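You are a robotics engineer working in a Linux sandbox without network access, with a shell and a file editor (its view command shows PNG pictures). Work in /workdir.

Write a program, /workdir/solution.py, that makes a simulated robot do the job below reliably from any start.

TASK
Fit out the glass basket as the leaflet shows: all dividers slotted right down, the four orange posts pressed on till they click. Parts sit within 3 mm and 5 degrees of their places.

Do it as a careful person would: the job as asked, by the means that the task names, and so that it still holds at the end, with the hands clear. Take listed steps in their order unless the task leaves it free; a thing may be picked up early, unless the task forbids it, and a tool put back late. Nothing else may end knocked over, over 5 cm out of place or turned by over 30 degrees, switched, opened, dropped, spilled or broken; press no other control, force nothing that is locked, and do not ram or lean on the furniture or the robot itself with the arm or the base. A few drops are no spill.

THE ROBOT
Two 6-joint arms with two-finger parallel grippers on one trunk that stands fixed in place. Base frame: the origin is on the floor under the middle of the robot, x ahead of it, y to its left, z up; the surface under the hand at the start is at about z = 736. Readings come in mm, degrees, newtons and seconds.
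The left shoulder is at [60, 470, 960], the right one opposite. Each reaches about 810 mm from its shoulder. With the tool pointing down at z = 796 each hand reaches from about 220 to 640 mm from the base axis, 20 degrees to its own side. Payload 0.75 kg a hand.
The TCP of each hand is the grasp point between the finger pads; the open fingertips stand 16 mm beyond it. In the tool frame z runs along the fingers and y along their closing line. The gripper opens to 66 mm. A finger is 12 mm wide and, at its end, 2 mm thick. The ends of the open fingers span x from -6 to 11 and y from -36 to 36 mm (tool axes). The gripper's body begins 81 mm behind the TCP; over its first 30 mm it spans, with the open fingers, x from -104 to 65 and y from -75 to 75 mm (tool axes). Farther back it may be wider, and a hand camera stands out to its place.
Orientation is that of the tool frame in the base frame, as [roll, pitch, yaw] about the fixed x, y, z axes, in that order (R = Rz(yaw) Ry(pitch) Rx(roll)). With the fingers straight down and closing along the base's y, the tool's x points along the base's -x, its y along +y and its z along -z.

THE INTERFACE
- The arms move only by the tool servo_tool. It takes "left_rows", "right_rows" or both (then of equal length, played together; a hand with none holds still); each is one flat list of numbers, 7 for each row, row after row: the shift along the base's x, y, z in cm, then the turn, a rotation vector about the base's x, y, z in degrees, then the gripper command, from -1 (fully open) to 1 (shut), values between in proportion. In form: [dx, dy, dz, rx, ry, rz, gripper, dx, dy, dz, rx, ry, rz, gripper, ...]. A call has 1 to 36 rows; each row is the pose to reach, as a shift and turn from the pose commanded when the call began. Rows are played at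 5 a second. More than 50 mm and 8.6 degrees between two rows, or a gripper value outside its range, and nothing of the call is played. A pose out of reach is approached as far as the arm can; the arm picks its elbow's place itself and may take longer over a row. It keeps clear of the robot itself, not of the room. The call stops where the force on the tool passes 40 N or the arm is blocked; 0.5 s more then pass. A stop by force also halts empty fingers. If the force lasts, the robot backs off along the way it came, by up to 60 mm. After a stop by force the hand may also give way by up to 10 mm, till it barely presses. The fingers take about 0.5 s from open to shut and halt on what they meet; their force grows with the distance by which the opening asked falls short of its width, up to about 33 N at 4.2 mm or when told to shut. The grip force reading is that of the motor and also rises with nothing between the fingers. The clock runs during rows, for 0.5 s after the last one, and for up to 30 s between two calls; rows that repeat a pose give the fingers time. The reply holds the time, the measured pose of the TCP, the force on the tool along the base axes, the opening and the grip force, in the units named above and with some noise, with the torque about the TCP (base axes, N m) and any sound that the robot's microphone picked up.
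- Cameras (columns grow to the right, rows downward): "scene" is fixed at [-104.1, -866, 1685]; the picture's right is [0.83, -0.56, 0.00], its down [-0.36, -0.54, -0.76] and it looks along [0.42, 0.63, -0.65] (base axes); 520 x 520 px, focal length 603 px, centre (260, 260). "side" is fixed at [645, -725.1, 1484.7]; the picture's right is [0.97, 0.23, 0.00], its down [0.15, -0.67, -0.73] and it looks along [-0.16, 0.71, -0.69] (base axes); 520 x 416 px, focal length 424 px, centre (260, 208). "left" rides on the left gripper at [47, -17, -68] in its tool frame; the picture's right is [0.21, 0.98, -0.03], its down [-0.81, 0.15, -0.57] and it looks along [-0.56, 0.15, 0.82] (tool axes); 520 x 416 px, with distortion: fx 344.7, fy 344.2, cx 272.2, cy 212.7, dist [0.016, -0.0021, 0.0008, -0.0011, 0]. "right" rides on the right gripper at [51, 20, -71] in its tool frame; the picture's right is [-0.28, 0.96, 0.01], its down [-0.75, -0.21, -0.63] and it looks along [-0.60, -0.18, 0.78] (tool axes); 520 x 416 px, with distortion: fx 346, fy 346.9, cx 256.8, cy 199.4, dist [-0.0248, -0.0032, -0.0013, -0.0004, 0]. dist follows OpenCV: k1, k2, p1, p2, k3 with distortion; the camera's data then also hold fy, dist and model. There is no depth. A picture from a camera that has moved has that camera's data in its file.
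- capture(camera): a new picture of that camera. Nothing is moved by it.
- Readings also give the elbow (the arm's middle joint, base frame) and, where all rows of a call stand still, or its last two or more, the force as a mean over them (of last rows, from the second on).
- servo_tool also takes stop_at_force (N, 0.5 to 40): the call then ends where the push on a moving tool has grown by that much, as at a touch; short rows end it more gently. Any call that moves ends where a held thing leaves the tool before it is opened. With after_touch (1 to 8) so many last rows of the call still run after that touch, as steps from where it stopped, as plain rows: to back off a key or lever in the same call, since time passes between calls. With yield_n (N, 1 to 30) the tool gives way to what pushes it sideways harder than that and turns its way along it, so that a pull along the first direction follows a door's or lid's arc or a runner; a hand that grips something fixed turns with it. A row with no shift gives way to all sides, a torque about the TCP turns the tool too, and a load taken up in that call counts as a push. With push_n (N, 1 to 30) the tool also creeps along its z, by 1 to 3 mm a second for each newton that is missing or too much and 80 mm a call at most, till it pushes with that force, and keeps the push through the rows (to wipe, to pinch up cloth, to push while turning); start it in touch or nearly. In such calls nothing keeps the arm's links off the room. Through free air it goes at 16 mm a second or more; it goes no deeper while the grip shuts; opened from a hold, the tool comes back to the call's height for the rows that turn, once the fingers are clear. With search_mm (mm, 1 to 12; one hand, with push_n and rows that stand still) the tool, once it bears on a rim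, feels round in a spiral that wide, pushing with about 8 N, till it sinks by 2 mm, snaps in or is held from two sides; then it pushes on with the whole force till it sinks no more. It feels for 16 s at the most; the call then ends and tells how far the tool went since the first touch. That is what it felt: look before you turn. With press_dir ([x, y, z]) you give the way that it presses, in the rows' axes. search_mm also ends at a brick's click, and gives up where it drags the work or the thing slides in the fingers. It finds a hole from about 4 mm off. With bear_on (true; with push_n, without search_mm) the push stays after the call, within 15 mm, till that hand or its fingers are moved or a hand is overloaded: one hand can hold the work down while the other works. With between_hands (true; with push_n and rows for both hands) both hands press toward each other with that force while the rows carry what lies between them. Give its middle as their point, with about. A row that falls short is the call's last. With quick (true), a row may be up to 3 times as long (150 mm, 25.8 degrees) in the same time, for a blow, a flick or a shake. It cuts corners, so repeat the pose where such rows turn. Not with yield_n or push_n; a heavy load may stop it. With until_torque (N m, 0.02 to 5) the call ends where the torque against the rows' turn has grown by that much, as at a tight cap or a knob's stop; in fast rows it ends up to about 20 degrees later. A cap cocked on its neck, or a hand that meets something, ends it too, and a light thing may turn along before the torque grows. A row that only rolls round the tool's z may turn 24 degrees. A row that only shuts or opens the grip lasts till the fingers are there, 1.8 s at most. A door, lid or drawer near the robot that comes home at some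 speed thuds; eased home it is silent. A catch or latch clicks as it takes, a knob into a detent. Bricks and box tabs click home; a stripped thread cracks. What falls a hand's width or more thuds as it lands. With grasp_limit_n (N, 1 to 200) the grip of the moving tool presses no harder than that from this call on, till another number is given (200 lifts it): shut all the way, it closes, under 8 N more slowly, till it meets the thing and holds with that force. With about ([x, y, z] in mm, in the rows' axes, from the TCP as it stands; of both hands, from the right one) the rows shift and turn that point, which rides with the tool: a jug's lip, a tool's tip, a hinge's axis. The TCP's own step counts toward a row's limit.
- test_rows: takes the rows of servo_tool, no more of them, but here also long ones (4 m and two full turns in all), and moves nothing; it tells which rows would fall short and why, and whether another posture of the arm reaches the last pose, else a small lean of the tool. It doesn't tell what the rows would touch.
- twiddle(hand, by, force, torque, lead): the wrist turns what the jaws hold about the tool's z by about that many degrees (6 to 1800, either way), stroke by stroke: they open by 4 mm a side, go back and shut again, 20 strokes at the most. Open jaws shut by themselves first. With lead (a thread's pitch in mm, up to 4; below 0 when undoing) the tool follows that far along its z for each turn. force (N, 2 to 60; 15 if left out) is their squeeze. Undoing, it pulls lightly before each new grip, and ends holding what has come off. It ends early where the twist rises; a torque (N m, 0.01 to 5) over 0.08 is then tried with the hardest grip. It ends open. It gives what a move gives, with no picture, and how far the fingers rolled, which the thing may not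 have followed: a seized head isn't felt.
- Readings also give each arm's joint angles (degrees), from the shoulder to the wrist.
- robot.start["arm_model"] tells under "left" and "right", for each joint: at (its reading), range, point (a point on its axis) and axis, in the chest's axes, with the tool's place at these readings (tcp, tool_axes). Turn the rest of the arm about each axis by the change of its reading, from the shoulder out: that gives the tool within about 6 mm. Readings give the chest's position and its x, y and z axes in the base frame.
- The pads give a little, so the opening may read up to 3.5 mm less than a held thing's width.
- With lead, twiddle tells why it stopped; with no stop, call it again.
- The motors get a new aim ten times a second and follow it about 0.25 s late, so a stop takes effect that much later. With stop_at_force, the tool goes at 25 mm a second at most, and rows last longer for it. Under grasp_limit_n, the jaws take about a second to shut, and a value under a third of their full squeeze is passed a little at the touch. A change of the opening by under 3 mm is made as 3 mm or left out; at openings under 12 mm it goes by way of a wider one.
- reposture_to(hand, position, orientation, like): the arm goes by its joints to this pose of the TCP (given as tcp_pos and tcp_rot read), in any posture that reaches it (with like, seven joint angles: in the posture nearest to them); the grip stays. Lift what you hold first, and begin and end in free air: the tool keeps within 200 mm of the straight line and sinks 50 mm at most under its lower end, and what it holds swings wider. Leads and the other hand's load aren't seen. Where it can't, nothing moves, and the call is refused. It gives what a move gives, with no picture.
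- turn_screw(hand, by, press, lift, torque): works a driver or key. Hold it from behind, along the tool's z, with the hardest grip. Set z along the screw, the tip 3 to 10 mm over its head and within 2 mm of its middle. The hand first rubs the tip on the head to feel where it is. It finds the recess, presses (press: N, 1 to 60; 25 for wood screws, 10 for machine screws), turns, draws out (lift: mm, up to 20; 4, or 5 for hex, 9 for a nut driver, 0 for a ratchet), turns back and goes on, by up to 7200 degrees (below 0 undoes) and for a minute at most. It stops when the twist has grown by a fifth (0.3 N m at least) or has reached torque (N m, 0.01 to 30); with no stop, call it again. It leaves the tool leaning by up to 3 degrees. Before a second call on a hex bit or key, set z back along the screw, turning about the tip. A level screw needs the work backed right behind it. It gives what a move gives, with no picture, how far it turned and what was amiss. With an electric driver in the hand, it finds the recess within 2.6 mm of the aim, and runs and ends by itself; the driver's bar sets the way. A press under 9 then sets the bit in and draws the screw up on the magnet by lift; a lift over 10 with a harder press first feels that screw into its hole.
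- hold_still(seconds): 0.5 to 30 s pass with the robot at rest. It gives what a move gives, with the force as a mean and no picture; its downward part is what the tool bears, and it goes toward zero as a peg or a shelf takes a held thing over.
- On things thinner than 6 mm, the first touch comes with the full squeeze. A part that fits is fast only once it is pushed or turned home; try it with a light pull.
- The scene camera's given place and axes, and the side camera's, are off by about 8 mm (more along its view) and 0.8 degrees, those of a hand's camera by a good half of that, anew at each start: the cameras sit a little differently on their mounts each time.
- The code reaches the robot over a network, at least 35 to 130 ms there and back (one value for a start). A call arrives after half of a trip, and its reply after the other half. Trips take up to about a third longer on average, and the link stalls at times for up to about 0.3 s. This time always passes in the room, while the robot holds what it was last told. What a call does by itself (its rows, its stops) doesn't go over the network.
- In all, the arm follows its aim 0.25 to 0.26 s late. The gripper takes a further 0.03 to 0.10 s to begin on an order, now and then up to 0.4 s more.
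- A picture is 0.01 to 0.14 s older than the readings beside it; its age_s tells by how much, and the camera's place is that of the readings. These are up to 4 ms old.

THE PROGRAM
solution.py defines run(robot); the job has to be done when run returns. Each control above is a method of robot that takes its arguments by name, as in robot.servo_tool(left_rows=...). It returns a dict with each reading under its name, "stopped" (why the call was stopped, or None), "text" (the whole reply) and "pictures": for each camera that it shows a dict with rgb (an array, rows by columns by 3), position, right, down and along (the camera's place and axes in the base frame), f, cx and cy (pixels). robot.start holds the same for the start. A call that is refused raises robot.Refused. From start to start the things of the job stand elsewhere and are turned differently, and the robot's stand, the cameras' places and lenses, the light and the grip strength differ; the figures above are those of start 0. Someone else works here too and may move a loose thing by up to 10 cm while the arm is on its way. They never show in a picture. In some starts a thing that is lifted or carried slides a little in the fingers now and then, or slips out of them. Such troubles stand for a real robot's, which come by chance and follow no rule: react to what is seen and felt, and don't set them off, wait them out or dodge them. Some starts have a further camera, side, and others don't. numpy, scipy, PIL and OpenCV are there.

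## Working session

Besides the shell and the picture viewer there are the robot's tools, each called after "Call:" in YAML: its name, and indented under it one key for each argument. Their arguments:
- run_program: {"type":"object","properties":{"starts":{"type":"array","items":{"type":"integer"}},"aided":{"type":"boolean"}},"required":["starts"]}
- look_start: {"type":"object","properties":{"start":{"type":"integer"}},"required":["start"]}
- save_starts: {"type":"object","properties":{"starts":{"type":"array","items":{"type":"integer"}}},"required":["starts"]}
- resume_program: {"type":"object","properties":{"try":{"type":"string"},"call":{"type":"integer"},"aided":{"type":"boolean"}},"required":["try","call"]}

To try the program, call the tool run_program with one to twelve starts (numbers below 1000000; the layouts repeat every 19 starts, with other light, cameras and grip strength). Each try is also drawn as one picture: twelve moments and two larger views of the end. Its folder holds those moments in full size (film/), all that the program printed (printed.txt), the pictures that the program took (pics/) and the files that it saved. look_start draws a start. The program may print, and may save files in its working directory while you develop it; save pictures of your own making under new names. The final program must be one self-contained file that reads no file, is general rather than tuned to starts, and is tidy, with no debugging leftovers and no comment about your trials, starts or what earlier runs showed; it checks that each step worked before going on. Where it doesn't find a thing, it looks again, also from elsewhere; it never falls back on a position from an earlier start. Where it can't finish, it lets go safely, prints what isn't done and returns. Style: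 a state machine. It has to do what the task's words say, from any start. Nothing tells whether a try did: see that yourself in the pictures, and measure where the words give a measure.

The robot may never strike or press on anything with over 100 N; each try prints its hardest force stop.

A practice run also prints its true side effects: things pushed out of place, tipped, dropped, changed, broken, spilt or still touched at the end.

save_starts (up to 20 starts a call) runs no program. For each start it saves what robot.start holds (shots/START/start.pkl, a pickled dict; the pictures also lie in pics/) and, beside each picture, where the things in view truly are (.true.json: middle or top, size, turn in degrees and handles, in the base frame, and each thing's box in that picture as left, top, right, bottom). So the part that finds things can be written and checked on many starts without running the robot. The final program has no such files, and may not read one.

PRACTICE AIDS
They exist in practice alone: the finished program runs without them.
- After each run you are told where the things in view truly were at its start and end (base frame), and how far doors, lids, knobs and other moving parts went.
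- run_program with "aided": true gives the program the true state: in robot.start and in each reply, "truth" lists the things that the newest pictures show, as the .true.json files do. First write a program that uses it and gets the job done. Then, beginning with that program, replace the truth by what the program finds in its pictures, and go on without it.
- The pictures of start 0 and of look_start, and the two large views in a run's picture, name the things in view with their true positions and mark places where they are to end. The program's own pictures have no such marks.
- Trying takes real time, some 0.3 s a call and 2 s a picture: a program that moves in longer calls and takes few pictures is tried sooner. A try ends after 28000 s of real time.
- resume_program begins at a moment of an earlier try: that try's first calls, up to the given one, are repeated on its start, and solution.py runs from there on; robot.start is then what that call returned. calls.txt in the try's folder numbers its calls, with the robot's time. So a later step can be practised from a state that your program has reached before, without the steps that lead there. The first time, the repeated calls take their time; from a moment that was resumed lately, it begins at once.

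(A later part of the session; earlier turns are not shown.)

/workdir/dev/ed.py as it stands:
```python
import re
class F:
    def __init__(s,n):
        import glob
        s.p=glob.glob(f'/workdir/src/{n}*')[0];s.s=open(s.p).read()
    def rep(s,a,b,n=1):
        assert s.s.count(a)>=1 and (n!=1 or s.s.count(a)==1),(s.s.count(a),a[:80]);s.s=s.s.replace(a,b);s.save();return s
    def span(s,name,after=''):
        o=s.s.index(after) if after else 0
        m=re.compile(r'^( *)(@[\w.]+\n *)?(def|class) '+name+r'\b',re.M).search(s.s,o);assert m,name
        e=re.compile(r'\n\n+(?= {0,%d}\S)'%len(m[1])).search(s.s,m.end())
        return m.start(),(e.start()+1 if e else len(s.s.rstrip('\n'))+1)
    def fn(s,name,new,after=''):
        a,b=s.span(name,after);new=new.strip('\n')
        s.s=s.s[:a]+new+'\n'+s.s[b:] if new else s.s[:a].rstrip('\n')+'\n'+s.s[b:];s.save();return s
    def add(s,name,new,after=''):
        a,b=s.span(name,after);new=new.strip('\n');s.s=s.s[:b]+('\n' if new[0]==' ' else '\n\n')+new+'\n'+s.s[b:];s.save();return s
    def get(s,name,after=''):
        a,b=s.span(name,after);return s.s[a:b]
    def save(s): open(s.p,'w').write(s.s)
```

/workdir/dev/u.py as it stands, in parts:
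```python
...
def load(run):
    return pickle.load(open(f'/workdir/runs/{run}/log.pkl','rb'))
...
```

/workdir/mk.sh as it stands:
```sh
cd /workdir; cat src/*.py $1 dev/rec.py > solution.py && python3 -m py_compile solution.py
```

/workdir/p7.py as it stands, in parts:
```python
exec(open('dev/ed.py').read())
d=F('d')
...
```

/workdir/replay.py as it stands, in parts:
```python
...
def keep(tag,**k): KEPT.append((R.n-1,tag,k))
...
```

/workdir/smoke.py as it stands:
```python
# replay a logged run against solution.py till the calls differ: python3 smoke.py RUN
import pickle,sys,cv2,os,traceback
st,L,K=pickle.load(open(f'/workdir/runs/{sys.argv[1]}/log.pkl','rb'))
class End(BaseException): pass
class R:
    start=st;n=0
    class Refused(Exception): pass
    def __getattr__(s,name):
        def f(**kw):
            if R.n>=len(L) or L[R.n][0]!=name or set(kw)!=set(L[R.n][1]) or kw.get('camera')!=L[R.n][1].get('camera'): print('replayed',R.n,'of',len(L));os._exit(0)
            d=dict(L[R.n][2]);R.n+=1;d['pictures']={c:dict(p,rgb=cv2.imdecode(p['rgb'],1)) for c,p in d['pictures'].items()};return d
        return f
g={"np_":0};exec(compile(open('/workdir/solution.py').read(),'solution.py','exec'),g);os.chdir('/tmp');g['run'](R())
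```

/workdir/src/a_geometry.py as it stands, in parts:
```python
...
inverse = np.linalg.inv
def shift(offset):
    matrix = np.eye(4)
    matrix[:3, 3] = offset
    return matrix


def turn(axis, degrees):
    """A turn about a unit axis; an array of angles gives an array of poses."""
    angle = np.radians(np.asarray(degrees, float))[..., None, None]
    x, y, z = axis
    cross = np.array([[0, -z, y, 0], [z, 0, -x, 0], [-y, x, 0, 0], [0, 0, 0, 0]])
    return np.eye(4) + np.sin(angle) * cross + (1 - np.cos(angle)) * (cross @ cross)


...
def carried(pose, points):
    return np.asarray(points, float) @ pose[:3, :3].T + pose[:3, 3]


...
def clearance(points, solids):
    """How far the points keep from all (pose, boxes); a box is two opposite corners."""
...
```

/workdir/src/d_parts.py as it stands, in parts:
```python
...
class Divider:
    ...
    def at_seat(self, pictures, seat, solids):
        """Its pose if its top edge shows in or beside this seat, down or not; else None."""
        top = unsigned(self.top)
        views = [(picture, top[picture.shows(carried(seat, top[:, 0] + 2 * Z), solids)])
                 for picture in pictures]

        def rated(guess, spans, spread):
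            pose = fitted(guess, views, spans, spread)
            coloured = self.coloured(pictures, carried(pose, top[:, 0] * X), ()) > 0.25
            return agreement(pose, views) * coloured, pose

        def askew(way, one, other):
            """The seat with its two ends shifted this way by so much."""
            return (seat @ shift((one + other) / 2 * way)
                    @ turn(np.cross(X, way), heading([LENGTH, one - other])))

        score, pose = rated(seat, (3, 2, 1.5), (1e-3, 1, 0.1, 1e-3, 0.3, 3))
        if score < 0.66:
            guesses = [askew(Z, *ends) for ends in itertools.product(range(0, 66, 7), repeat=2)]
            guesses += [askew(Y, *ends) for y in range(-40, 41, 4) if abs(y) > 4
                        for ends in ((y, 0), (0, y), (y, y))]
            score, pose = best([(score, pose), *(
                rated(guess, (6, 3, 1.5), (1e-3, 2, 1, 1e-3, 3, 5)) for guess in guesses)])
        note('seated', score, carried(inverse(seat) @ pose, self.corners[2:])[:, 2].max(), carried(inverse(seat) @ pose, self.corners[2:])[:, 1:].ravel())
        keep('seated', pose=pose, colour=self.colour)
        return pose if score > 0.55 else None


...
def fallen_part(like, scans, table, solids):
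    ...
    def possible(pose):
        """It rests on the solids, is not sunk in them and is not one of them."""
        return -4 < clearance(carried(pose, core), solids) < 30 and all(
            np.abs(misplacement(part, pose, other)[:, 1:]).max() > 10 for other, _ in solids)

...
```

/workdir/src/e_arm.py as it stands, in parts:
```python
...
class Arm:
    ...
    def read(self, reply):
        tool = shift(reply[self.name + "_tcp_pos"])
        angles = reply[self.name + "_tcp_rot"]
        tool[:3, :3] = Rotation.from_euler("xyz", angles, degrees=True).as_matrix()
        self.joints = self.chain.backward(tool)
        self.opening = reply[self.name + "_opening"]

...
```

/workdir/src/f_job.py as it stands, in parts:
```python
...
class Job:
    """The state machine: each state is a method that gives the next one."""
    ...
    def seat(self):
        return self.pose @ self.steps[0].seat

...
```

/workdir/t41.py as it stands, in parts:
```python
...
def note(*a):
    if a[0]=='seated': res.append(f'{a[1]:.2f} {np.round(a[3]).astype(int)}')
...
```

```bash
cd /workdir && python3 - <<'EOF'
exec(open('dev/ed.py').read())
d=F('d_')
d.rep('''        keep('seated', pose=pose, colour=self.colour)
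        return pose if score > 0.55 else None''','''        keep('seated', pose=pose, colour=self.colour)
        return pose if score > 0.6 else None''')
d.rep('''        return -4 < clearance(carried(pose, core), solids) < 30 and all(
''','''        halves = (carried(pose, core[side * core[:, 0] >= 0]) for side in (1, -1))
        return all(-4 < clearance(half, solids) < 30 for half in halves) and all(
''')
EOF
cat > dev/miss2.py <<'EOF'


# ---- harness: grey dividers are first set beside their guides ----
_rng=np.random.default_rng()
_ch,_ce=Job.check_hold,Job.check_entry
def _hold(self,arm):
    _ch(self,arm);self.true=None
    if arm.load.colour=='grey' and self.troubles==0:
        end=self.seat@shift(_rng.choice([-165,165])*X);self.true=self.pose
        self.pose=end@turn(Z,_rng.choice([-1,1])*_rng.uniform(1.7,2.3))@inverse(end)@self.pose;note('HARNESS',end[:3,3])
def _entry(self,arm):
    if self.true is None: _ce(self,arm)
_ck=Job.checking
def checking(self):
    if self.true is not None: self.pose=self.true
    return _ck(self)
_sd=Job.step_done
def _done(self):
    r=_sd(self)
    if len(self.steps)<8: self.steps=[]
    return r
Job.check_hold,Job.check_entry,Job.checking,Job.step_done=_hold,_entry,checking,_done
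EOF
sh mk.sh && python3 -u smoke.py 023_start8 && sh mk.sh dev/miss2.py
```

```text
picking: the part is no longer where it was
slotting: the part cannot be put in the way it is held
```

Call:
run_program:
  starts: [144,139]
  aided: true

```text
start 144: the program ran to its end; ended at 715 s after 417 calls; force stops 0; side effects: none; picture: runs/028_start144/film.png
truly, at the start (base frame, mm): beige glass basket middle [500.0, 9.0, 774.0], turned -79.0 degrees; grey divider middle [403.0, 425.0, 766.0], turned -171.0 degrees; blue divider middle [480.0, -296.0, 766.0], turned -171.0 degrees; grey divider middle [406.0, 386.0, 766.0], turned -176.0 degrees; blue divider middle [481.0, -333.0, 766.0], turned -171.0 degrees; grey divider middle [419.0, 319.0, 766.0], turned -171.0 degrees; blue divider middle [498.0, -402.0, 766.0], turned -171.0 degrees; grey divider middle [427.0, 266.0, 766.0], turned -171.0 degrees; blue divider middle [506.0, -455.0, 766.0], turned 1.0 degrees; orange stacking post middle [303.0, 336.0, 760.0], turned 72.0 degrees; orange stacking post middle [384.0, -391.0, 760.0], turned 169.0 degrees; orange stacking post middle [538.0, 364.0, 760.0], turned -109.0 degrees; orange stacking post middle [632.0, -335.0, 760.0], turned 78.0 degrees; black drain tray middle [415.0, 346.0, 744.0], turned -81.0 degrees; black drain tray middle [493.0, -375.0, 744.0], turned -81.0 degrees
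truly, at the end (base frame, mm): beige glass basket middle [500.0, 9.0, 774.0], turned -79.0 degrees; grey divider middle [481.0, 107.0, 770.0], turned -169.0 degrees; blue divider middle [480.0, -296.0, 766.0], turned -171.0 degrees; grey divider middle [494.0, 42.0, 770.0], turned -169.0 degrees; blue divider middle [481.0, -333.0, 766.0], turned -171.0 degrees; grey divider middle [519.0, -89.0, 770.0], turned 11.0 degrees; blue divider middle [498.0, -402.0, 766.0], turned -171.0 degrees; grey divider middle [507.0, -23.0, 770.0], turned 11.0 degrees; blue divider middle [402.0, -11.0, 770.0], turned 101.0 degrees; orange stacking post middle [303.0, 336.0, 760.0], turned 72.0 degrees; orange stacking post middle [384.0, -391.0, 760.0], turned 169.0 degrees; orange stacking post middle [538.0, 364.0, 760.0], turned -109.0 degrees; orange stacking post middle [632.0, -335.0, 760.0], turned 78.0 degrees; black drain tray middle [415.0, 345.0, 744.0], turned -81.0 degrees; black drain tray middle [493.0, -375.0, 744.0], turned -81.0 degrees; new white cartridge middle [615.0, -511.0, 769.0], turned -82.0 degrees
checking: the part is not home
checking: the part is not home
slotting: the part cannot be put in the way it is held
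checking: the part is not home

start 139: the program ran to its end; ended at 772 s after 454 calls; force stops 0; side effects: none; picture: runs/028_start139/film.png
truly, at the start (base frame, mm): beige glass basket middle [461.0, 61.0, 774.0], turned 7.0 degrees; grey divider middle [399.0, 539.0, 766.0], turned 12.0 degrees; blue divider middle [465.0, -190.0, 766.0], turned -172.0 degrees; grey divider middle [400.0, 489.0, 766.0], turned -172.0 degrees; blue divider middle [473.0, -245.0, 766.0], turned -172.0 degrees; grey divider middle [406.0, 428.0, 766.0], turned -177.0 degrees; blue divider middle [481.0, -300.0, 766.0], turned -172.0 degrees; grey divider middle [409.0, 372.0, 766.0], turned -177.0 degrees; blue divider middle [489.0, -356.0, 766.0], turned -172.0 degrees; orange stacking post middle [275.0, 448.0, 759.0], turned 147.0 degrees; orange stacking post middle [349.0, -292.0, 759.0], turned -76.0 degrees; orange stacking post middle [542.0, 470.0, 759.0], turned -63.0 degrees; orange stacking post middle [605.0, -254.0, 759.0], turned 156.0 degrees; black drain tray middle [477.0, -273.0, 743.0], turned -82.0 degrees; black drain tray middle [404.0, 456.0, 743.0], turned -87.0 degrees
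truly, at the end (base frame, mm): beige glass basket middle [461.0, 60.0, 774.0], turned 7.0 degrees; grey divider middle [449.0, 162.0, 770.0], turned 7.0 degrees; blue divider middle [465.0, -190.0, 766.0], turned -172.0 degrees; grey divider middle [457.0, 93.0, 770.0], turned -173.0 degrees; blue divider middle [473.0, -245.0, 766.0], turned -172.0 degrees; grey divider middle [466.0, 25.0, 770.0], turned -173.0 degrees; blue divider middle [359.0, 47.0, 770.0], turned -83.0 degrees; grey divider middle [474.0, -44.0, 770.0], turned -173.0 degrees; blue divider middle [489.0, -356.0, 766.0], turned -172.0 degrees; orange stacking post middle [275.0, 448.0, 759.0], turned 147.0 degrees; orange stacking post middle [349.0, -292.0, 759.0], turned -76.0 degrees; orange stacking post middle [542.0, 470.0, 759.0], turned -63.0 degrees; orange stacking post middle [605.0, -254.0, 759.0], turned 156.0 degrees; black drain tray middle [404.0, 456.0, 743.0], turned -87.0 degrees; black drain tray middle [477.0, -273.0, 743.0], turned -82.0 degrees; new white cartridge middle [588.0, -418.0, 767.0], turned -83.0 degrees
checking: the part is not home
checking: the part is not home
checking: the part is not home
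checking: the part is not home
```

```bash
cd /workdir && for s in 144 139; do grep "seated\|TROUBLE\|plan\|down\|meet" runs/028_start$s/notes.txt | cut -c1-110; done | tr -s ' ' | head -70; grep -B4 "cannot be put" runs/028_start144/notes.txt runs/027_start144/notes.txt -h | cut -c1-100
```

```text
[57] plan 0.74 left [-66.55 0. -18. ] 0.00 [402.34 422.23 796.31]
[76] down [ 0.13 -0.02 0.21 0.85 0.27 -0.01] [1.1, -1.2, 3.6]
[81] seated 0.88 -0.93 [-11.11 -0.93 -0.47 -1.06]
[81] TROUBLE checking the part is not home 
[120] seated 0.91 -0.13 [-11.18 -0.78 -0.37 -0.13]
[140] down [-0.09 0. 0.41 0.47 -0.6 -1.27] [-1.1, 0.3, 7.5]
[145] seated 0.91 -1.14 [-0.4 -1.14 -0.38 -1.21]
[145] plan 1.36 left [-66.05 0. -17.29] 5.00 [405.54 382.79 796.31]
[163] down [-0.08 -0.11 -0.36 1.38 -2. -1.01] [1.6, -2.9, 5.9]
[168] seated 0.78 -0.92 [ -0.04 -0.99 -17.48 -0.92]
[168] TROUBLE checking the part is not home 
[207] seated 0.88 -0.34 [ -0.09 -1.31 -17.61 -0.34]
[226] down [ 0.03 -0.06 0.54 1.7 -0.26 -1. ] [-0.3, -0.8, 7.6]
[231] seated 0.89 -0.73 [-0.03 -0.84 -0.59 -0.73]
[231] plan 2.54 left [-128.63 0. -12. ] 35.00 [425.63 263.2 796.36]
[246] TROUBLE slotting the part cannot be put in the way it is held 
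[259] meet [400. 0. 962.43] 0.02 [ 65.05 -0. -15.86] -15.00 74.01 0 0
[283] down [-0.02 0.3 0.19 0.26 1.04 -0.69] [-1.0, -1.4, 7.3]
[288] seated 0.89 -0.14 [-0.13 -0.44 0.29 -0.14]
[288] plan 3.10 left [-63.05 0. -13. ] 35.00 [418.18 316.24 796.39]
[297] meet [400. 0. 962.43] 0.21 [ 63.55 -0. -13.71] -30.00 33.04 0 0
[319] down [-0.37 0.01 0.11 -0.28 -1.31 -0.41] [0.5, 0.3, 4.7]
[324] seated 0.85 -0.26 [-13.02 -0.27 -0.24 -0.26]
[324] TROUBLE checking the part is not home 
[363] seated 0.90 -0.31 [-12.89 -0.63 -0.37 -0.31]
[383] down [ 0.53 -0.46 0.15 -0.74 -0.27 -1.01] [-2.0, -2.3, 6.3]
[388] seated 0.86 -0.36 [-0.18 -0.36 0.33 -0.55]
[388] plan 1.03 right [-66.05 0. -17.29] 5.00 [ 502.39 -458.12 796.22]
[408] down [ 0.07 -0.15 -0.04 -0.52 -0.23 -1.51] [1.3, -0.7, 4.2]
[413] seated 0.90 -0.58 [ 0.23 -1.01 -0.46 -0.58]
[57] plan 0.88 left [-69.27 0. -18. ] 0.00 [397.91 540.38 797.21]
[75] down [-0.12 -0.09 -0.13 -1.16 -0.6 0.5 ] [-2.5, 2.8, 8.9]
[80] seated 0.82 -0.08 [10.18 -0.08 -0.77 -0.22]
[80] TROUBLE checking the part is not home 
[119] seated 0.94 -0.36 [10.25 -0.39 -0.72 -0.36]
[144] down [-0.21 -0.03 0.06 0.98 -0. -0.89] [-1.0, 1.4, 8.7]
[149] seated 0.82 -0.40 [-0.4 -0.4 -0.36 -0.62]
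[149] plan 0.95 left [-69.27 0. -18. ] 0.00 [398.57 490.05 797.04]
[171] down [-0.03 -0.11 -0.38 1.26 -1.05 0.63] [-1.1, 2.4, 9.2]
[176] seated 0.79 1.16 [-0.75 0.56 9.13 1.16]
[176] TROUBLE checking the part is not home 
[215] seated 0.92 -0.52 [-0.62 -0.52 9.56 -0.57]
[240] down [-0.47 -0.07 -0.2 -0.57 -0.45 -0.62] [-0.2, 0.4, 3.6]
[245] seated 0.86 -0.39 [-0.53 -0.39 -0.53 -0.62]
[245] plan 1.37 left [-68.77 0. -17.29] 5.00 [404.45 429.32 797.2 ]
[265] down [-0.21 0.16 -0.02 0.17 0.05 0.7 ] [1.4, -1.8, 9.6]
[270] seated 0.78 0.60 [-0.61 0.44 11.85 0.6 ]
[270] TROUBLE checking the part is not home 
[309] seated 0.92 0.07 [-0.35 -0.48 11.9 0.07]
[329] down [-0.34 -0.07 -0.06 1.28 -0.53 -0.54] [-0.5, 1.2, 6.0]
[334] seated 0.87 -0.27 [-0.52 -0.27 -0.72 -0.47]
[334] plan 3.30 left [-135.02 0. -13.43] 25.00 [407.73 373.48 797.31]
[353] down [-0.56 -0.26 0.01 0.05 -0.69 1.21] [-0.4, -2.2, 5.8]
[358] seated 0.91 0.40 [10.15 0.4 -0.74 -0.09]
[358] TROUBLE checking the part is not home 
[397] seated 0.87 -0.31 [10.1 -0.31 -0.29 -0.45]
[420] down [ 0.01 -0.01 -0.19 -0.64 0.04 0.01] [-4.3, -4.8, 9.1]
[425] seated 0.75 0.34 [-0.18 0.34 0.21 0.2 ]
[425] plan 0.68 right [-68.27 0. -16.57] 10.00 [ 481.76 -298.91 798. ]
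[445] down [ 0.05 0.07 -0.5 0.12 0.03 0.34] [-0.7, 0.3, 4.8]
[450] seated 0.82 0.34 [-0.3 0.34 -0.44 0.08]
[241] carry strain 0.88 4.32
[246] in fingers 0.46 5 [-0.04  1.63  0.09  6.31 -0.04 -4.22]
[246] basket [-0.16 -0.1   0.12]
[246] carry strain 0.83 -1.53
[246] TROUBLE slotting the part cannot be put in the way it is held 
--
[307] carry strain 0.87 3.75
[312] in fingers 0.58 5 [-0.08  0.5  -0.01  6.77 -0.13 -0.67]
[312] basket [-0.03 -0.38 -0.1 ]
[312] carry strain 0.84 -0.82
[312] TROUBLE slotting the part cannot be put in the way it is held 
```

```bash
cd /workdir && sh mk.sh && python3 mkfinal.py v/final_b.py && rm -rf v/src_029 && cp -r src v/src_029
```

```text
UNUSED local matches score
2030 lines
```

Call:
run_program:
  starts: [152,153,154,155,156,157,158,159,160,161,162,163]

```text
start 152: the program ran to its end; ended at 692 s after 428 calls; force stops 0; side effects: none; picture: runs/029_start152/film.png
truly, at the start (base frame, mm): beige glass basket middle [555.0, 25.0, 779.0], turned -89.0 degrees; grey divider middle [493.0, 457.0, 771.0], turned -166.0 degrees; blue divider middle [578.0, -379.0, 771.0], turned 2.0 degrees; grey divider middle [574.0, -270.0, 771.0], turned -178.0 degrees; blue divider middle [537.0, 293.0, 771.0], turned -171.0 degrees; grey divider middle [572.0, -216.0, 771.0], turned -178.0 degrees; blue divider middle [576.0, -325.0, 771.0], turned -178.0 degrees; grey divider middle [519.0, 351.0, 771.0], turned -166.0 degrees; blue divider middle [506.0, 404.0, 771.0], turned 15.0 degrees; orange stacking post middle [398.0, 347.0, 765.0], turned 58.0 degrees; orange stacking post middle [437.0, -303.0, 765.0], turned 38.0 degrees; orange stacking post middle [635.0, 408.0, 765.0], turned -82.0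 degrees; orange stacking post middle [717.0, -294.0, 765.0], turned -35.0 degrees; black drain tray middle [575.0, -297.0, 748.0], turned -88.0 degrees; black drain tray middle [513.0, 377.0, 748.0], turned -76.0 degrees
truly, at the end (base frame, mm): beige glass basket middle [552.0, 21.0, 779.0], turned -88.0 degrees; grey divider middle [549.0, 122.0, 775.0], turned -178.0 degrees; blue divider middle [450.0, 18.0, 775.0], turned 92.0 degrees; grey divider middle [555.0, -81.0, 775.0], turned -178.0 degrees; blue divider middle [653.0, 23.0, 775.0], turned 92.0 degrees; grey divider middle [553.0, -14.0, 775.0], turned -178.0 degrees; blue divider middle [518.0, 20.0, 775.0], turned -88.0 degrees; grey divider middle [551.0, 54.0, 775.0], turned -178.0 degrees; blue divider middle [586.0, 21.0, 775.0], turned -88.0 degrees; orange stacking post middle [384.0, 179.0, 832.0], turned 60.0 degrees; orange stacking post middle [393.0, -147.0, 832.0], turned 86.0 degrees; orange stacking post middle [710.0, 188.0, 832.0], turned -140.0 degrees; orange stacking post middle [719.0, -138.0, 832.0], turned -17.0 degrees; black drain tray middle [512.0, 378.0, 748.0], turned -76.0 degrees; black drain tray middle [575.0, -297.0, 748.0], turned -88.0 degrees; new white cartridge middle [666.0, -456.0, 773.0], turned -86.0 degrees

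start 153: the program ran to its end; ended at 691 s after 412 calls; force stops 0; side effects: none; picture: runs/029_start153/film.png
truly, at the start (base frame, mm): beige glass basket middle [532.0, -30.0, 789.0], turned -105.0 degrees; grey divider middle [570.0, 358.0, 781.0], turned 164.0 degrees; blue divider middle [542.0, 261.0, 781.0], turned 165.0 degrees; grey divider middle [556.0, 310.0, 781.0], turned 164.0 degrees; blue divider middle [414.0, -303.0, 781.0], turned 175.0 degrees; grey divider middle [416.0, -267.0, 781.0], turned -4.0 degrees; blue divider middle [410.0, -353.0, 781.0], turned 175.0 degrees; grey divider middle [529.0, 213.0, 781.0], turned 164.0 degrees; blue divider middle [405.0, -403.0, 781.0], turned 175.0 degrees; orange stacking post middle [438.0, 317.0, 775.0], turned 41.0 degrees; orange stacking post middle [313.0, -318.0, 775.0], turned 29.0 degrees; orange stacking post middle [661.0, 254.0, 775.0], turned 21.0 degrees; orange stacking post middle [542.0, -339.0, 775.0], turned -31.0 degrees; black drain tray middle [412.0, -328.0, 760.0], turned -95.0 degrees; black drain tray middle [549.0, 286.0, 760.0], turned -106.0 degrees
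truly, at the end (base frame, mm): beige glass basket middle [529.0, -27.0, 789.0], turned -105.0 degrees; grey divider middle [554.0, 63.0, 785.0], turned 164.0 degrees; blue divider middle [439.0, -3.0, 785.0], turned 75.0 degrees; grey divider middle [537.0, 3.0, 785.0], turned 165.0 degrees; blue divider middle [499.0, -19.0, 785.0], turned -105.0 degrees; grey divider middle [504.0, -117.0, 785.0], turned -15.0 degrees; blue divider middle [559.0, -35.0, 785.0], turned -105.0 degrees; grey divider middle [521.0, -57.0, 785.0], turned 165.0 degrees; blue divider middle [619.0, -52.0, 785.0], turned -105.0 degrees; orange stacking post middle [345.0, -131.0, 838.0], turned 70.0 degrees; orange stacking post middle [713.0, 77.0, 838.0], turned -25.0 degrees; orange stacking post middle [633.0, -211.0, 838.0], turned 29.0 degrees; black drain tray middle [412.0, -328.0, 760.0], turned -95.0 degrees; new white cartridge middle [465.0, -577.0, 786.0], turned -102.0 degrees; black drain tray middle [549.0, 285.0, 760.0], turned -106.0 degrees; red cross handle middle [459.0, -702.0, 844.0], turned -102.0 degrees

start 154: the program ran to its end; ended at 755 s after 467 calls; force stops 0; side effects: none; picture: runs/029_start154/film.png
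truly, at the start (base frame, mm): beige glass basket middle [469.0, -5.0, 775.0], turned -78.0 degrees; grey divider middle [411.0, 424.0, 766.0], turned -176.0 degrees; blue divider middle [559.0, -220.0, 766.0], turned -166.0 degrees; grey divider middle [415.0, 368.0, 766.0], turned -176.0 degrees; blue divider middle [575.0, -275.0, 766.0], turned -164.0 degrees; grey divider middle [419.0, 313.0, 766.0], turned -176.0 degrees; blue divider middle [590.0, -362.0, 766.0], turned -163.0 degrees; grey divider middle [422.0, 258.0, 766.0], turned -176.0 degrees; blue divider middle [603.0, -394.0, 766.0], turned -164.0 degrees; orange stacking post middle [288.0, 332.0, 760.0], turned -158.0 degrees; orange stacking post middle [468.0, -348.0, 760.0], turned -14.0 degrees; orange stacking post middle [703.0, -299.0, 760.0], turned -149.0 degrees; black drain tray middle [417.0, 341.0, 744.0], turned -86.0 degrees; black drain tray middle [580.0, -313.0, 744.0], turned -74.0 degrees
truly, at the end (base frame, mm): beige glass basket middle [467.0, -6.0, 775.0], turned -77.0 degrees; grey divider middle [445.0, 95.0, 771.0], turned -168.0 degrees; blue divider middle [501.0, 2.0, 771.0], turned -78.0 degrees; grey divider middle [460.0, 28.0, 771.0], turned -168.0 degrees; blue divider middle [434.0, -13.0, 771.0], turned -77.0 degrees; grey divider middle [475.0, -40.0, 771.0], turned 12.0 degrees; blue divider middle [367.0, -28.0, 771.0], turned -77.0 degrees; grey divider middle [490.0, -107.0, 771.0], turned 12.0 degrees; blue divider middle [569.0, 16.0, 771.0], turned -77.0 degrees; orange stacking post middle [270.0, 120.0, 829.0], turned 154.0 degrees; orange stacking post middle [341.0, -204.0, 829.0], turned -3.0 degrees; orange stacking post middle [593.0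, 192.0, 829.0], turned -105.0 degrees; orange stacking post middle [665.0, -132.0, 829.0], turned -92.0 degrees; black drain tray middle [417.0, 341.0, 744.0], turned -86.0 degrees; black drain tray middle [580.0, -313.0, 744.0], turned -74.0 degrees; new white cartridge middle [668.0, -489.0, 768.0], turned -78.0 degrees

start 155: the program ran to its end; ended at 722 s after 435 calls; force stops 0; side effects: none; picture: runs/029_start155/film.png
truly, at the start (base frame, mm): beige glass basket middle [548.0, 9.0, 791.0], turned -95.0 degrees; grey divider middle [557.0, 461.0, 782.0], turned -169.0 degrees; blue divider middle [534.0, -253.0, 782.0], turned 176.0 degrees; grey divider middle [557.0, 405.0, 782.0], turned -179.0 degrees; blue divider middle [530.0, -309.0, 782.0], turned 176.0 degrees; grey divider middle [558.0, 350.0, 782.0], turned -179.0 degrees; blue divider middle [527.0, -364.0, 782.0], turned 176.0 degrees; grey divider middle [559.0, 294.0, 782.0], turned -179.0 degrees; blue divider middle [521.0, -431.0, 782.0], turned 177.0 degrees; orange stacking post middle [429.0, 375.0, 776.0], turned 138.0 degrees; orange stacking post middle [413.0, -330.0, 776.0], turned 114.0 degrees; orange stacking post middle [687.0, 380.0, 776.0], turned -92.0 degrees; orange stacking post middle [657.0, -345.0, 776.0], turned 58.0 degrees; black drain tray middle [529.0, -336.0, 759.0], turned -94.0 degrees
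truly, at the end (base frame, mm): beige glass basket middle [546.0, 5.0, 791.0], turned -93.0 degrees; grey divider middle [552.0, 109.0, 786.0], turned 177.0 degrees; blue divider middle [581.0, 3.0, 786.0], turned -93.0 degrees; grey divider middle [548.0, 39.0, 786.0], turned 177.0 degrees; blue divider middle [650.0, 0.0, 786.0], turned -93.0 degrees; grey divider middle [541.0, -99.0, 786.0], turned -3.0 degrees; blue divider middle [512.0, 6.0, 786.0], turned -93.0 degrees; grey divider middle [544.0, -30.0, 786.0], turned 177.0 degrees; blue divider middle [443.0, 10.0, 786.0], turned -93.0 degrees; orange stacking post middle [389.0, 179.0, 845.0], turned 179.0 degrees; orange stacking post middle [371.0, -153.0, 845.0], turned -144.0 degrees; orange stacking post middle [721.0, 162.0, 845.0], turned -95.0 degrees; orange stacking post middle [704.0, -170.0, 845.0], turned 39.0 degrees; black drain tray middle [529.0, -336.0, 759.0], turned -94.0 degrees; black drain tray middle [558.0, 377.0, 759.0], turned -89.0 degrees; new white cartridge middle [608.0, -518.0, 784.0], turned -93.0 degrees

start 156: the program ran to its end; ended at 647 s after 397 calls; force stops 0; side effects: none; picture: runs/029_start156/film.png
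truly, at the start (base frame, mm): beige glass basket middle [437.0, 17.0, 790.0], turned -84.0 degrees; grey divider middle [475.0, -218.0, 781.0], turned -176.0 degrees; blue divider middle [479.0, -251.0, 781.0], turned 7.0 degrees; grey divider middle [484.0, -325.0, 781.0], turned 4.0 degrees; blue divider middle [420.0, 384.0, 781.0], turned -5.0 degrees; grey divider middle [424.0, 451.0, 781.0], turned -4.0 degrees; blue divider middle [488.0, -379.0, 781.0], turned 5.0 degrees; grey divider middle [410.0, 276.0, 781.0], turned 174.0 degrees; blue divider middle [415.0, 330.0, 781.0], turned -5.0 degrees; orange stacking post middle [344.0, -309.0, 775.0], turned -87.0 degrees; orange stacking post middle [542.0, 345.0, 775.0], turned 167.0 degrees; orange stacking post middle [602.0, -282.0, 775.0], turned 1.0 degrees; black drain tray middle [418.0, 357.0, 759.0], turned -96.0 degrees; black drain tray middle [482.0, -298.0, 759.0], turned -85.0 degrees
truly, at the end (base frame, mm): beige glass basket middle [434.0, 16.0, 790.0], turned -84.0 degrees; grey divider middle [437.0, -17.0, 785.0], turned -174.0 degrees; blue divider middle [401.0, 13.0, 785.0], turned 96.0 degrees; grey divider middle [443.0, -84.0, 785.0], turned 6.0 degrees; blue divider middle [467.0, 20.0, 785.0], turned -84.0 degrees; grey divider middle [425.0, 116.0, 785.0], turned 6.0 degrees; blue divider middle [334.0, 7.0, 785.0], turned 96.0 degrees; grey divider middle [430.0, 50.0, 785.0], turned -175.0 degrees; blue divider middle [534.0, 25.0, 785.0], turned -84.0 degrees; orange stacking post middle [289.0, -160.0, 843.0], turned -156.0 degrees; orange stacking post middle [578.0, 192.0, 843.0], turned -157.0 degrees; orange stacking post middle [609.0, -129.0, 843.0], turned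 47.0 degrees; black drain tray middle [418.0, 357.0, 759.0], turned -96.0 degrees; black drain tray middle [481.0, -298.0, 759.0], turned -85.0 degrees; new white cartridge middle [590.0, -474.0, 784.0], turned -85.0 degrees; red cross handle middle [622.0, -595.0, 842.0], turned -85.0 degrees

start 157: the program ran to its end; ended at 682 s after 412 calls; force stops 0; side effects: none; picture: runs/029_start157/film.png
truly, at the start (base frame, mm): beige glass basket middle [432.0, 110.0, 783.0], turned -163.0 degrees; grey divider middle [361.0, 484.0, 775.0], turned -159.0 degrees; blue divider middle [486.0, -156.0, 775.0], turned -164.0 degrees; grey divider middle [370.0, 452.0, 775.0], turned -161.0 degrees; blue divider middle [500.0, -204.0, 775.0], turned -164.0 degrees; grey divider middle [387.0, 404.0, 775.0], turned -161.0 degrees; blue divider middle [522.0, -264.0, 775.0], turned -168.0 degrees; grey divider middle [403.0, 357.0, 775.0], turned -161.0 degrees; blue divider middle [528.0, -300.0, 775.0], turned -172.0 degrees; orange stacking post middle [268.0, 389.0, 769.0], turned 39.0 degrees; orange stacking post middle [395.0, -260.0, 769.0], turned 32.0 degrees; orange stacking post middle [488.0, 466.0, 769.0], turned -69.0 degrees; orange stacking post middle [590.0, -204.0, 769.0], turned 41.0 degrees; black drain tray middle [378.0, 428.0, 755.0], turned -71.0 degrees; black drain tray middle [507.0, -228.0, 755.0], turned -74.0 degrees; leaflet middle [788.0, 237.0, 873.0], turned -84.0 degrees
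truly, at the end (base frame, mm): beige glass basket middle [428.0, 111.0, 783.0], turned -163.0 degrees; grey divider middle [400.0, 200.0, 779.0], turned -163.0 degrees; blue divider middle [398.0, 101.0, 779.0], turned -73.0 degrees; grey divider middle [419.0, 140.0, 779.0], turned -163.0 degrees; blue divider middle [339.0, 84.0, 779.0], turned -73.0 degrees; grey divider middle [437.0, 81.0, 779.0], turned -163.0 degrees; blue divider middle [458.0, 119.0, 779.0], turned -73.0 degrees; grey divider middle [455.0, 21.0, 779.0], turned -163.0 degrees; blue divider middle [518.0, 138.0, 779.0], turned -73.0 degrees; orange stacking post middle [527.0, 298.0, 832.0], turned 130.0 degrees; orange stacking post middle [329.0, -77.0, 832.0], turned -25.0 degrees; orange stacking post middle [615.0, 12.0, 832.0], turned -158.0 degrees; orange stacking post middle [240.0, 210.0, 832.0], turned 88.0 degrees; black drain tray middle [378.0, 428.0, 755.0], turned -71.0 degrees; black drain tray middle [507.0, -229.0, 755.0], turned -74.0 degrees; new white cartridge middle [628.0, -374.0, 780.0], turned -77.0 degrees

start 158: the program ran to its end; ended at 695 s after 413 calls; force stops 0; side effects: none; picture: runs/029_start158/film.png
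truly, at the start (base frame, mm): beige glass basket middle [461.0, 61.0, 774.0], turned 7.0 degrees; grey divider middle [399.0, 539.0, 766.0], turned 12.0 degrees; blue divider middle [465.0, -190.0, 766.0], turned -172.0 degrees; grey divider middle [400.0, 489.0, 766.0], turned -172.0 degrees; blue divider middle [473.0, -245.0, 766.0], turned -172.0 degrees; grey divider middle [406.0, 428.0, 766.0], turned -177.0 degrees; blue divider middle [481.0, -300.0, 766.0], turned -172.0 degrees; grey divider middle [409.0, 372.0, 766.0], turned -177.0 degrees; blue divider middle [489.0, -356.0, 766.0], turned -172.0 degrees; orange stacking post middle [275.0, 448.0, 759.0], turned 147.0 degrees; orange stacking post middle [349.0, -292.0, 759.0], turned -76.0 degrees; orange stacking post middle [542.0, 470.0, 759.0], turned -63.0 degrees; orange stacking post middle [605.0, -254.0, 759.0], turned 156.0 degrees; black drain tray middle [404.0, 456.0, 743.0], turned -87.0 degrees; black drain tray middle [477.0, -273.0, 743.0], turned -82.0 degrees
truly, at the end (base frame, mm): beige glass basket middle [458.0, 61.0, 774.0], turned 7.0 degrees; grey divider middle [446.0, 165.0, 770.0], turned 7.0 degrees; blue divider middle [493.0, 66.0, 770.0], turned -83.0 degrees; grey divider middle [454.0, 96.0, 770.0], turned -173.0 degrees; blue divider middle [424.0, 58.0, 770.0], turned -83.0 degrees; grey divider middle [462.0, 27.0, 770.0], turned -173.0 degrees; blue divider middle [355.0, 49.0, 770.0], turned -83.0 degrees; grey divider middle [470.0, -41.0, 770.0], turned -173.0 degrees; blue divider middle [562.0, 73.0, 770.0], turned -83.0 degrees; orange stacking post middle [274.0, 208.0, 829.0], turned -133.0 degrees; orange stacking post middle [312.0, -123.0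, 829.0], turned -25.0 degrees; orange stacking post middle [604.0, 246.0, 829.0], turned -130.0 degrees; orange stacking post middle [642.0, -85.0, 829.0], turned -152.0 degrees; black drain tray middle [404.0, 457.0, 743.0], turned -87.0 degrees; black drain tray middle [477.0, -273.0, 743.0], turned -82.0 degrees; new white cartridge middle [588.0, -418.0, 767.0], turned -83.0 degrees

start 159: the program ran to its end; ended at 737 s after 443 calls; force stops 0; side effects: none; picture: runs/029_start159/film.png
truly, at the start (base frame, mm): beige glass basket middle [455.0, 26.0, 786.0], turned -85.0 degrees; grey divider middle [456.0, 423.0, 778.0], turned -175.0 degrees; blue divider middle [459.0, -231.0, 778.0], turned -171.0 degrees; grey divider middle [461.0, 369.0, 778.0], turned -175.0 degrees; blue divider middle [467.0, -284.0, 778.0], turned -171.0 degrees; grey divider middle [465.0, 315.0, 778.0], turned -175.0 degrees; blue divider middle [475.0, -337.0, 778.0], turned -171.0 degrees; grey divider middle [470.0, 261.0, 778.0], turned -175.0 degrees; blue divider middle [483.0, -391.0, 778.0], turned -171.0 degrees; orange stacking post middle [338.0, 332.0, 772.0], turned 68.0 degrees; orange stacking post middle [348.0, -329.0, 772.0], turned 23.0 degrees; orange stacking post middle [587.0, 352.0, 772.0], turned 131.0 degrees; orange stacking post middle [589.0, -292.0, 772.0], turned -98.0 degrees; black drain tray middle [463.0, 342.0, 756.0], turned -85.0 degrees; black drain tray middle [471.0, -311.0, 756.0], turned -81.0 degrees
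truly, at the end (base frame, mm): beige glass basket middle [452.0, 27.0, 786.0], turned -85.0 degrees; grey divider middle [444.0, 127.0, 782.0], turned -175.0 degrees; blue divider middle [486.0, 30.0, 782.0], turned -85.0 degrees; grey divider middle [450.0, 60.0, 782.0], turned -175.0 degrees; blue divider middle [420.0, 25.0, 782.0], turned -85.0 degrees; grey divider middle [461.0, -73.0, 782.0], turned 5.0 degrees; blue divider middle [353.0, 19.0, 782.0], turned -85.0 degrees; grey divider middle [456.0, -6.0, 782.0], turned -175.0 degrees; blue divider middle [553.0, 35.0, 782.0], turned -85.0 degrees; orange stacking post middle [279.0, 174.0, 839.0], turned 149.0 degrees; orange stacking post middle [306.0, -147.0, 839.0], turned 73.0 degrees; orange stacking post middle [599.0, 201.0, 839.0], turned 150.0 degrees; orange stacking post middle [626.0, -120.0, 839.0], turned -48.0 degrees; black drain tray middle [463.0, 342.0, 756.0], turned -85.0 degrees; black drain tray middle [471.0, -311.0, 756.0], turned -81.0 degrees; new white cartridge middle [577.0, -495.0, 780.0], turned -86.0 degrees
pressing: the part has not entered its seat

start 160: the program ran to its end; ended at 673 s after 411 calls; force stops 0; side effects: none; picture: runs/029_start160/film.png
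truly, at the start (base frame, mm): beige glass basket middle [496.0, 93.0, 775.0], turned -94.0 degrees; grey divider middle [429.0, 471.0, 767.0], turned 7.0 degrees; blue divider middle [475.0, -150.0, 767.0], turned 178.0 degrees; grey divider middle [429.0, 438.0, 767.0], turned -174.0 degrees; blue divider middle [474.0, -213.0, 767.0], turned 176.0 degrees; grey divider middle [434.0, 389.0, 767.0], turned -174.0 degrees; blue divider middle [470.0, -263.0, 767.0], turned 176.0 degrees; grey divider middle [439.0, 351.0, 767.0], turned -177.0 degrees; blue divider middle [467.0, -313.0, 767.0], turned 176.0 degrees; orange stacking post middle [316.0, 401.0, 761.0], turned 54.0 degrees; orange stacking post middle [357.0, -230.0, 761.0], turned 162.0 degrees; orange stacking post middle [547.0, 426.0, 761.0], turned -105.0 degrees; orange stacking post middle [588.0, -246.0, 761.0], turned 84.0 degrees; black drain tray middle [432.0, 413.0, 746.0], turned -84.0 degrees; black drain tray middle [472.0, -238.0, 746.0], turned -94.0 degrees
truly, at the end (base frame, mm): beige glass basket middle [494.0, 93.0, 775.0], turned -94.0 degrees; grey divider middle [500.0, 187.0, 771.0], turned -4.0 degrees; blue divider middle [401.0, 100.0, 771.0], turned -94.0 degrees; grey divider middle [496.0, 125.0, 771.0], turned 176.0 degrees; blue divider middle [463.0, 96.0, 771.0], turned -94.0 degrees; grey divider middle [492.0, 63.0, 771.0], turned 176.0 degrees; blue divider middle [587.0, 88.0, 771.0], turned -94.0 degrees; grey divider middle [488.0, 1.0, 771.0], turned 176.0 degrees; blue divider middle [525.0, 92.0, 771.0], turned -94.0 degrees; orange stacking post middle [354.0, 252.0, 823.0], turned 155.0 degrees; orange stacking post middle [335.0, -46.0, 823.0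], turned -142.0 degrees; orange stacking post middle [652.0, 233.0, 823.0], turned -166.0 degrees; orange stacking post middle [633.0, -65.0, 823.0], turned 67.0 degrees; black drain tray middle [432.0, 413.0, 746.0], turned -84.0 degrees; black drain tray middle [472.0, -238.0, 746.0], turned -94.0 degrees; new white cartridge middle [579.0, -403.0, 772.0], turned -85.0 degrees

start 161: the program ran to its end; ended at 924 s after 560 calls; force stops 7, the hardest at 47 N; side effects: none; picture: runs/029_start161/film.png
truly, at the start (base frame, mm): beige glass basket middle [419.0, 140.0, 775.0], turned -82.0 degrees; grey divider middle [379.0, 539.0, 766.0], turned -179.0 degrees; blue divider middle [507.0, -118.0, 766.0], turned 178.0 degrees; grey divider middle [381.0, 487.0, 766.0], turned -179.0 degrees; blue divider middle [505.0, -170.0, 766.0], turned 178.0 degrees; grey divider middle [382.0, 436.0, 766.0], turned -179.0 degrees; blue divider middle [504.0, -221.0, 766.0], turned 178.0 degrees; grey divider middle [383.0, 385.0, 766.0], turned -179.0 degrees; blue divider middle [502.0, -272.0, 766.0], turned 178.0 degrees; orange stacking post middle [262.0, 459.0, 761.0], turned -11.0 degrees; orange stacking post middle [376.0, -190.0, 761.0], turned 74.0 degrees; orange stacking post middle [624.0, -199.0, 761.0], turned -73.0 degrees; black drain tray middle [381.0, 462.0, 746.0], turned -89.0 degrees; black drain tray middle [505.0, -195.0, 746.0], turned -92.0 degrees
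truly, at the end (base frame, mm): beige glass basket middle [410.0, 129.0, 775.0], turned -86.0 degrees; grey divider middle [404.0, 225.0, 770.0], turned -176.0 degrees; blue divider middle [379.0, 128.0, 770.0], turned -86.0 degrees; grey divider middle [409.0, 161.0, 770.0], turned -176.0 degrees; blue divider middle [506.0, 136.0, 770.0], turned -86.0 degrees; grey divider middle [413.0, 98.0, 770.0], turned -176.0 degrees; blue divider middle [315.0, 123.0, 770.0], turned -86.0 degrees; grey divider middle [417.0, 34.0, 770.0], turned -176.0 degrees; blue divider middle [443.0, 132.0, 770.0], turned -86.0 degrees; orange stacking post middle [262.0, 458.0, 761.0], turned -11.0 degrees; orange stacking post middle [376.0, -190.0, 761.0], turned 74.0 degrees; orange stacking post middle [553.0, 292.0, 825.0], turned -16.0 degrees; orange stacking post middle [623.0, -199.0, 761.0], turned -75.0 degrees; black drain tray middle [381.0, 459.0, 746.0], turned -88.0 degrees; black drain tray middle [505.0, -195.0, 746.0], turned -92.0 degrees; new white cartridge middle [589.0, -399.0, 771.0], turned -82.0 degrees
pressing: stopped in row 12 (right hand): the force on the tool passed its limit at 40 N (the readings are from after the stop); the commanded pose is now the measured one
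pressing: stopped in row 12 (right hand): the force on the tool passed its limit at 40 N (the readings are from after the stop); the commanded pose is now the measured one
pressing: stopped in row 12 (right hand): the force on the tool passed its limit at 40 N (the readings are from after the stop); the commanded pose is now the measured one
pressing: stopped in row 11 (right hand): the force on the tool passed its limit at 43 N (the readings are from after the stop); the commanded pose is now the measured one
pressing: stopped in row 11 (right hand): the force on the tool passed its limit at 40 N (the readings are from after the stop); the commanded pose is now the measured one
pressing: stopped in row 12 (right hand): the force on the tool passed its limit at 42 N (the readings are from after the stop); the commanded pose is now the measured one
pressing: stopped in row 12 (right hand): the force on the tool passed its limit at 47 N (the readings are from after the stop); the commanded pose is now the measured one
Not done: far right post
Not done: near left post
Not done: near right post

start 162: the program ran to its end; ended at 1039 s after 587 calls; force stops 0; side effects: none; picture: runs/029_start162/film.png
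truly, at the start (base frame, mm): beige glass basket middle [536.0, 31.0, 788.0], turned -98.0 degrees; grey divider middle [600.0, 448.0, 779.0], turned 167.0 degrees; blue divider middle [520.0, -232.0, 779.0], turned 176.0 degrees; grey divider middle [588.0, 393.0, 779.0], turned 167.0 degrees; blue divider middle [515.0, -302.0, 779.0], turned -180.0 degrees; grey divider middle [575.0, 339.0, 779.0], turned 167.0 degrees; blue divider middle [515.0, -358.0, 779.0], turned 0.0 degrees; grey divider middle [563.0, 285.0, 779.0], turned 167.0 degrees; blue divider middle [516.0, -414.0, 779.0], turned 0.0 degrees; orange stacking post middle [456.0, 395.0, 773.0], turned -98.0 degrees; orange stacking post middle [386.0, -331.0, 773.0], turned -90.0 degrees; orange stacking post middle [707.0, 337.0, 773.0], turned -15.0 degrees; orange stacking post middle [644.0, -329.0, 773.0], turned -54.0 degrees; black drain tray middle [515.0, -330.0, 757.0], turned -90.0 degrees
truly, at the end (base frame, mm): beige glass basket middle [534.0, 26.0, 788.0], turned -97.0 degrees; grey divider middle [546.0, 129.0, 784.0], turned 173.0 degrees; blue divider middle [637.0, 13.0, 784.0], turned -97.0 degrees; grey divider middle [538.0, 60.0, 784.0], turned 173.0 degrees; blue divider middle [500.0, 30.0, 784.0], turned -97.0 degrees; grey divider middle [530.0, -9.0, 784.0], turned 173.0 degrees; blue divider middle [568.0, 22.0, 784.0], turned 83.0 degrees; grey divider middle [522.0, -77.0, 784.0], turned -7.0 degrees; blue divider middle [430.0, 39.0, 784.0], turned 83.0 degrees; orange stacking post middle [389.0, 211.0, 843.0], turned -43.0 degrees; orange stacking post middle [349.0, -119.0, 843.0], turned -88.0 degrees; orange stacking post middle [719.0, 171.0, 843.0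], turned -22.0 degrees; orange stacking post middle [679.0, -159.0, 843.0], turned -42.0 degrees; black drain tray middle [515.0, -330.0, 757.0], turned -90.0 degrees; black drain tray middle [581.0, 366.0, 757.0], turned -103.0 degrees; new white cartridge middle [585.0, -512.0, 781.0], turned -96.0 degrees
pegging: the part in the hand is not in sight
pegging: the part in the hand is not in sight
pegging: the part in the hand is not in sight
pegging: the part in the hand is not in sight
pegging: the part in the hand is not in sight
pressing: the part in the hand is not in sight
pegging: the part in the hand is not in sight
pegging: the part in the hand is not in sight

start 163: the program ran to its end; ended at 706 s after 419 calls; force stops 0; side effects: none; picture: runs/029_start163/film.png
truly, at the start (base frame, mm): beige glass basket middle [500.0, 9.0, 774.0], turned -79.0 degrees; grey divider middle [403.0, 425.0, 766.0], turned -171.0 degrees; blue divider middle [480.0, -296.0, 766.0], turned -171.0 degrees; grey divider middle [406.0, 386.0, 766.0], turned -176.0 degrees; blue divider middle [481.0, -333.0, 766.0], turned -171.0 degrees; grey divider middle [419.0, 319.0, 766.0], turned -171.0 degrees; blue divider middle [498.0, -402.0, 766.0], turned -171.0 degrees; grey divider middle [427.0, 266.0, 766.0], turned -171.0 degrees; blue divider middle [506.0, -455.0, 766.0], turned 1.0 degrees; orange stacking post middle [303.0, 336.0, 760.0], turned 72.0 degrees; orange stacking post middle [384.0, -391.0, 760.0], turned 169.0 degrees; orange stacking post middle [538.0, 364.0, 760.0], turned -109.0 degrees; orange stacking post middle [632.0, -335.0, 760.0], turned 78.0 degrees; black drain tray middle [415.0, 346.0, 744.0], turned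 -81.0 degrees; black drain tray middle [493.0, -375.0, 744.0], turned -81.0 degrees
truly, at the end (base frame, mm): beige glass basket middle [500.0, 8.0, 774.0], turned -79.0 degrees; grey divider middle [481.0, 105.0, 770.0], turned -169.0 degrees; blue divider middle [467.0, 1.0, 770.0], turned -79.0 degrees; grey divider middle [494.0, 40.0, 770.0], turned -169.0 degrees; blue divider middle [402.0, -12.0, 770.0], turned -79.0 degrees; grey divider middle [520.0, -91.0, 770.0], turned 11.0 degrees; blue divider middle [599.0, 26.0, 770.0], turned -79.0 degrees; grey divider middle [507.0, -25.0, 770.0], turned -169.0 degrees; blue divider middle [533.0, 13.0, 770.0], turned 101.0 degrees; orange stacking post middle [312.0, 133.0, 827.0], turned 147.0 degrees; orange stacking post middle [374.0, -181.0, 827.0], turned -179.0 degrees; orange stacking post middle [626.0, 196.0, 827.0], turned -158.0 degrees; orange stacking post middle [688.0, -118.0, 827.0], turned 74.0 degrees; black drain tray middle [415.0, 346.0, 744.0], turned -82.0 degrees; black drain tray middle [493.0, -375.0, 744.0], turned -81.0 degrees; new white cartridge middle [615.0, -511.0, 769.0], turned -82.0 degrees
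```

```bash
cd /workdir && awk '/far left post/{p=1} p' runs/029_start161/notes.txt | grep -v "is_at\|carry\|at part\|shut" | tr -s ' ' | cut -c1-110 | head -48
```

```text
[285] ==== far left post
[285] plan 0.17 left [ 1.93 0. 27.8 ] 25.00 [500.45 462.54 738.38]
[289] post followed 0.96 [-0. 0. -0. 0.76 -0.57 0.01]
[299] in fingers 0.87 2 [-0. 0.01 0. -1.62 0.17 0.98]
[299] basket [-0.01 0.12 0.46]
[301] over peg [-0.38 0.01 0.28 -0.19 -0.14 -0.99]
[304] in fingers 0.82 2 [ 0.01 0.53 0. -1.43 0.11 0.42]
[304] basket [-0.06 -0.19 -0.28]
[304] entry [1.74 0.72] -2.22 -2.17
[305] REPLY {'heard': 'snap'}
[305] press 22 [6.3, -0.1, 18.3]
[311] basket [ 0.3 -0.91 0.04]
[311] seated 0.96 0.44 [0.96 0.96] [-0.05 -0.16]
[311] ==== far right post
[311] plan 1.18 right [-0.49 0. 28.11] 50.00 [ 622.19 -200.9 738.18]
[315] post followed 0.96 [ 0. 0. -0. 0.36 -0.29 -0.01]
[317] settle 1 [-2.39 2.11 0.44]
[331] in fingers 0.87 2 [ 0.01 0.09 -0. 0.58 -0.08 -0.1 ]
[331] basket [-0.12 1.08 -0.53]
[333] settle 1 [1.19 1.3 5.03]
[334] over peg [ 0.2 0.27 -0.34 0.25 -0.28 0.22]
[337] in fingers 0.87 2 [ 0.02 0.89 -0. -0.25 -0.03 0.01]
[337] basket [ 0. -0.07 0.1 ]
[337] entry [0.88 2.25] -0.97 -0.95
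[338] press 22 [3.6, 1.4, 20.3]
[341] in fingers 0.79 2 [-0.01 -1.14 0. 1. 0. 3.16]
[341] basket [ 0.5 -1.59 -0.26]
[341] entry [0.25 1.38] -11.47 -11.39
[342] press 34 [3.3, 1.5, 28.8]
[345] in fingers 0.78 2 [-0. -0.91 0. 0.07 0.02 6.34]
[345] basket [-0.42 0.54 -0.09]
[345] entry [1.05 0.78] -7.95 -7.70
[346] REPLY {'stopped': 'stopped in row 12 (right hand): the force on the tool passed its limit at 40 N (the r
[346] TROUBLE pressing stopped in row 12 (right hand): the force on the tool passed its limit at 40 N (the rea
[359] basket [-0.41 -1.05 -0.07]
[365] in fingers 0.82 2 [-0. 0.55 -0. -0.02 0.02 0.27]
[365] basket [ 0.1 0.47 -1.02]
[366] over peg [-0.03 0.21 0.03 -0.59 0.02 -0.21]
[369] in fingers 0.80 2 [ 0.01 0.24 -0. -0.03 -0.08 -0.08]
[369] basket [ 0.2 -0.35 0.01]
[369] entry [0.16 0.77] -1.87 -1.79
[370] press 22 [-2.8, -2.1, 24.7]
[373] in fingers 0.70 18 [-0. -0.05 -0. 0.47 -0.01 0.02]
[373] basket [-0.24 -0.51 -0.18]
[373] entry [0.84 0.33] -11.80 -11.63
[374] press 34 [3.0, 6.0, 34.8]
[377] in fingers 0.71 18 [-0. 0.12 0. -0.1 0.09 0.03]
[377] basket [-0.19 -0.28 -0.52]
```

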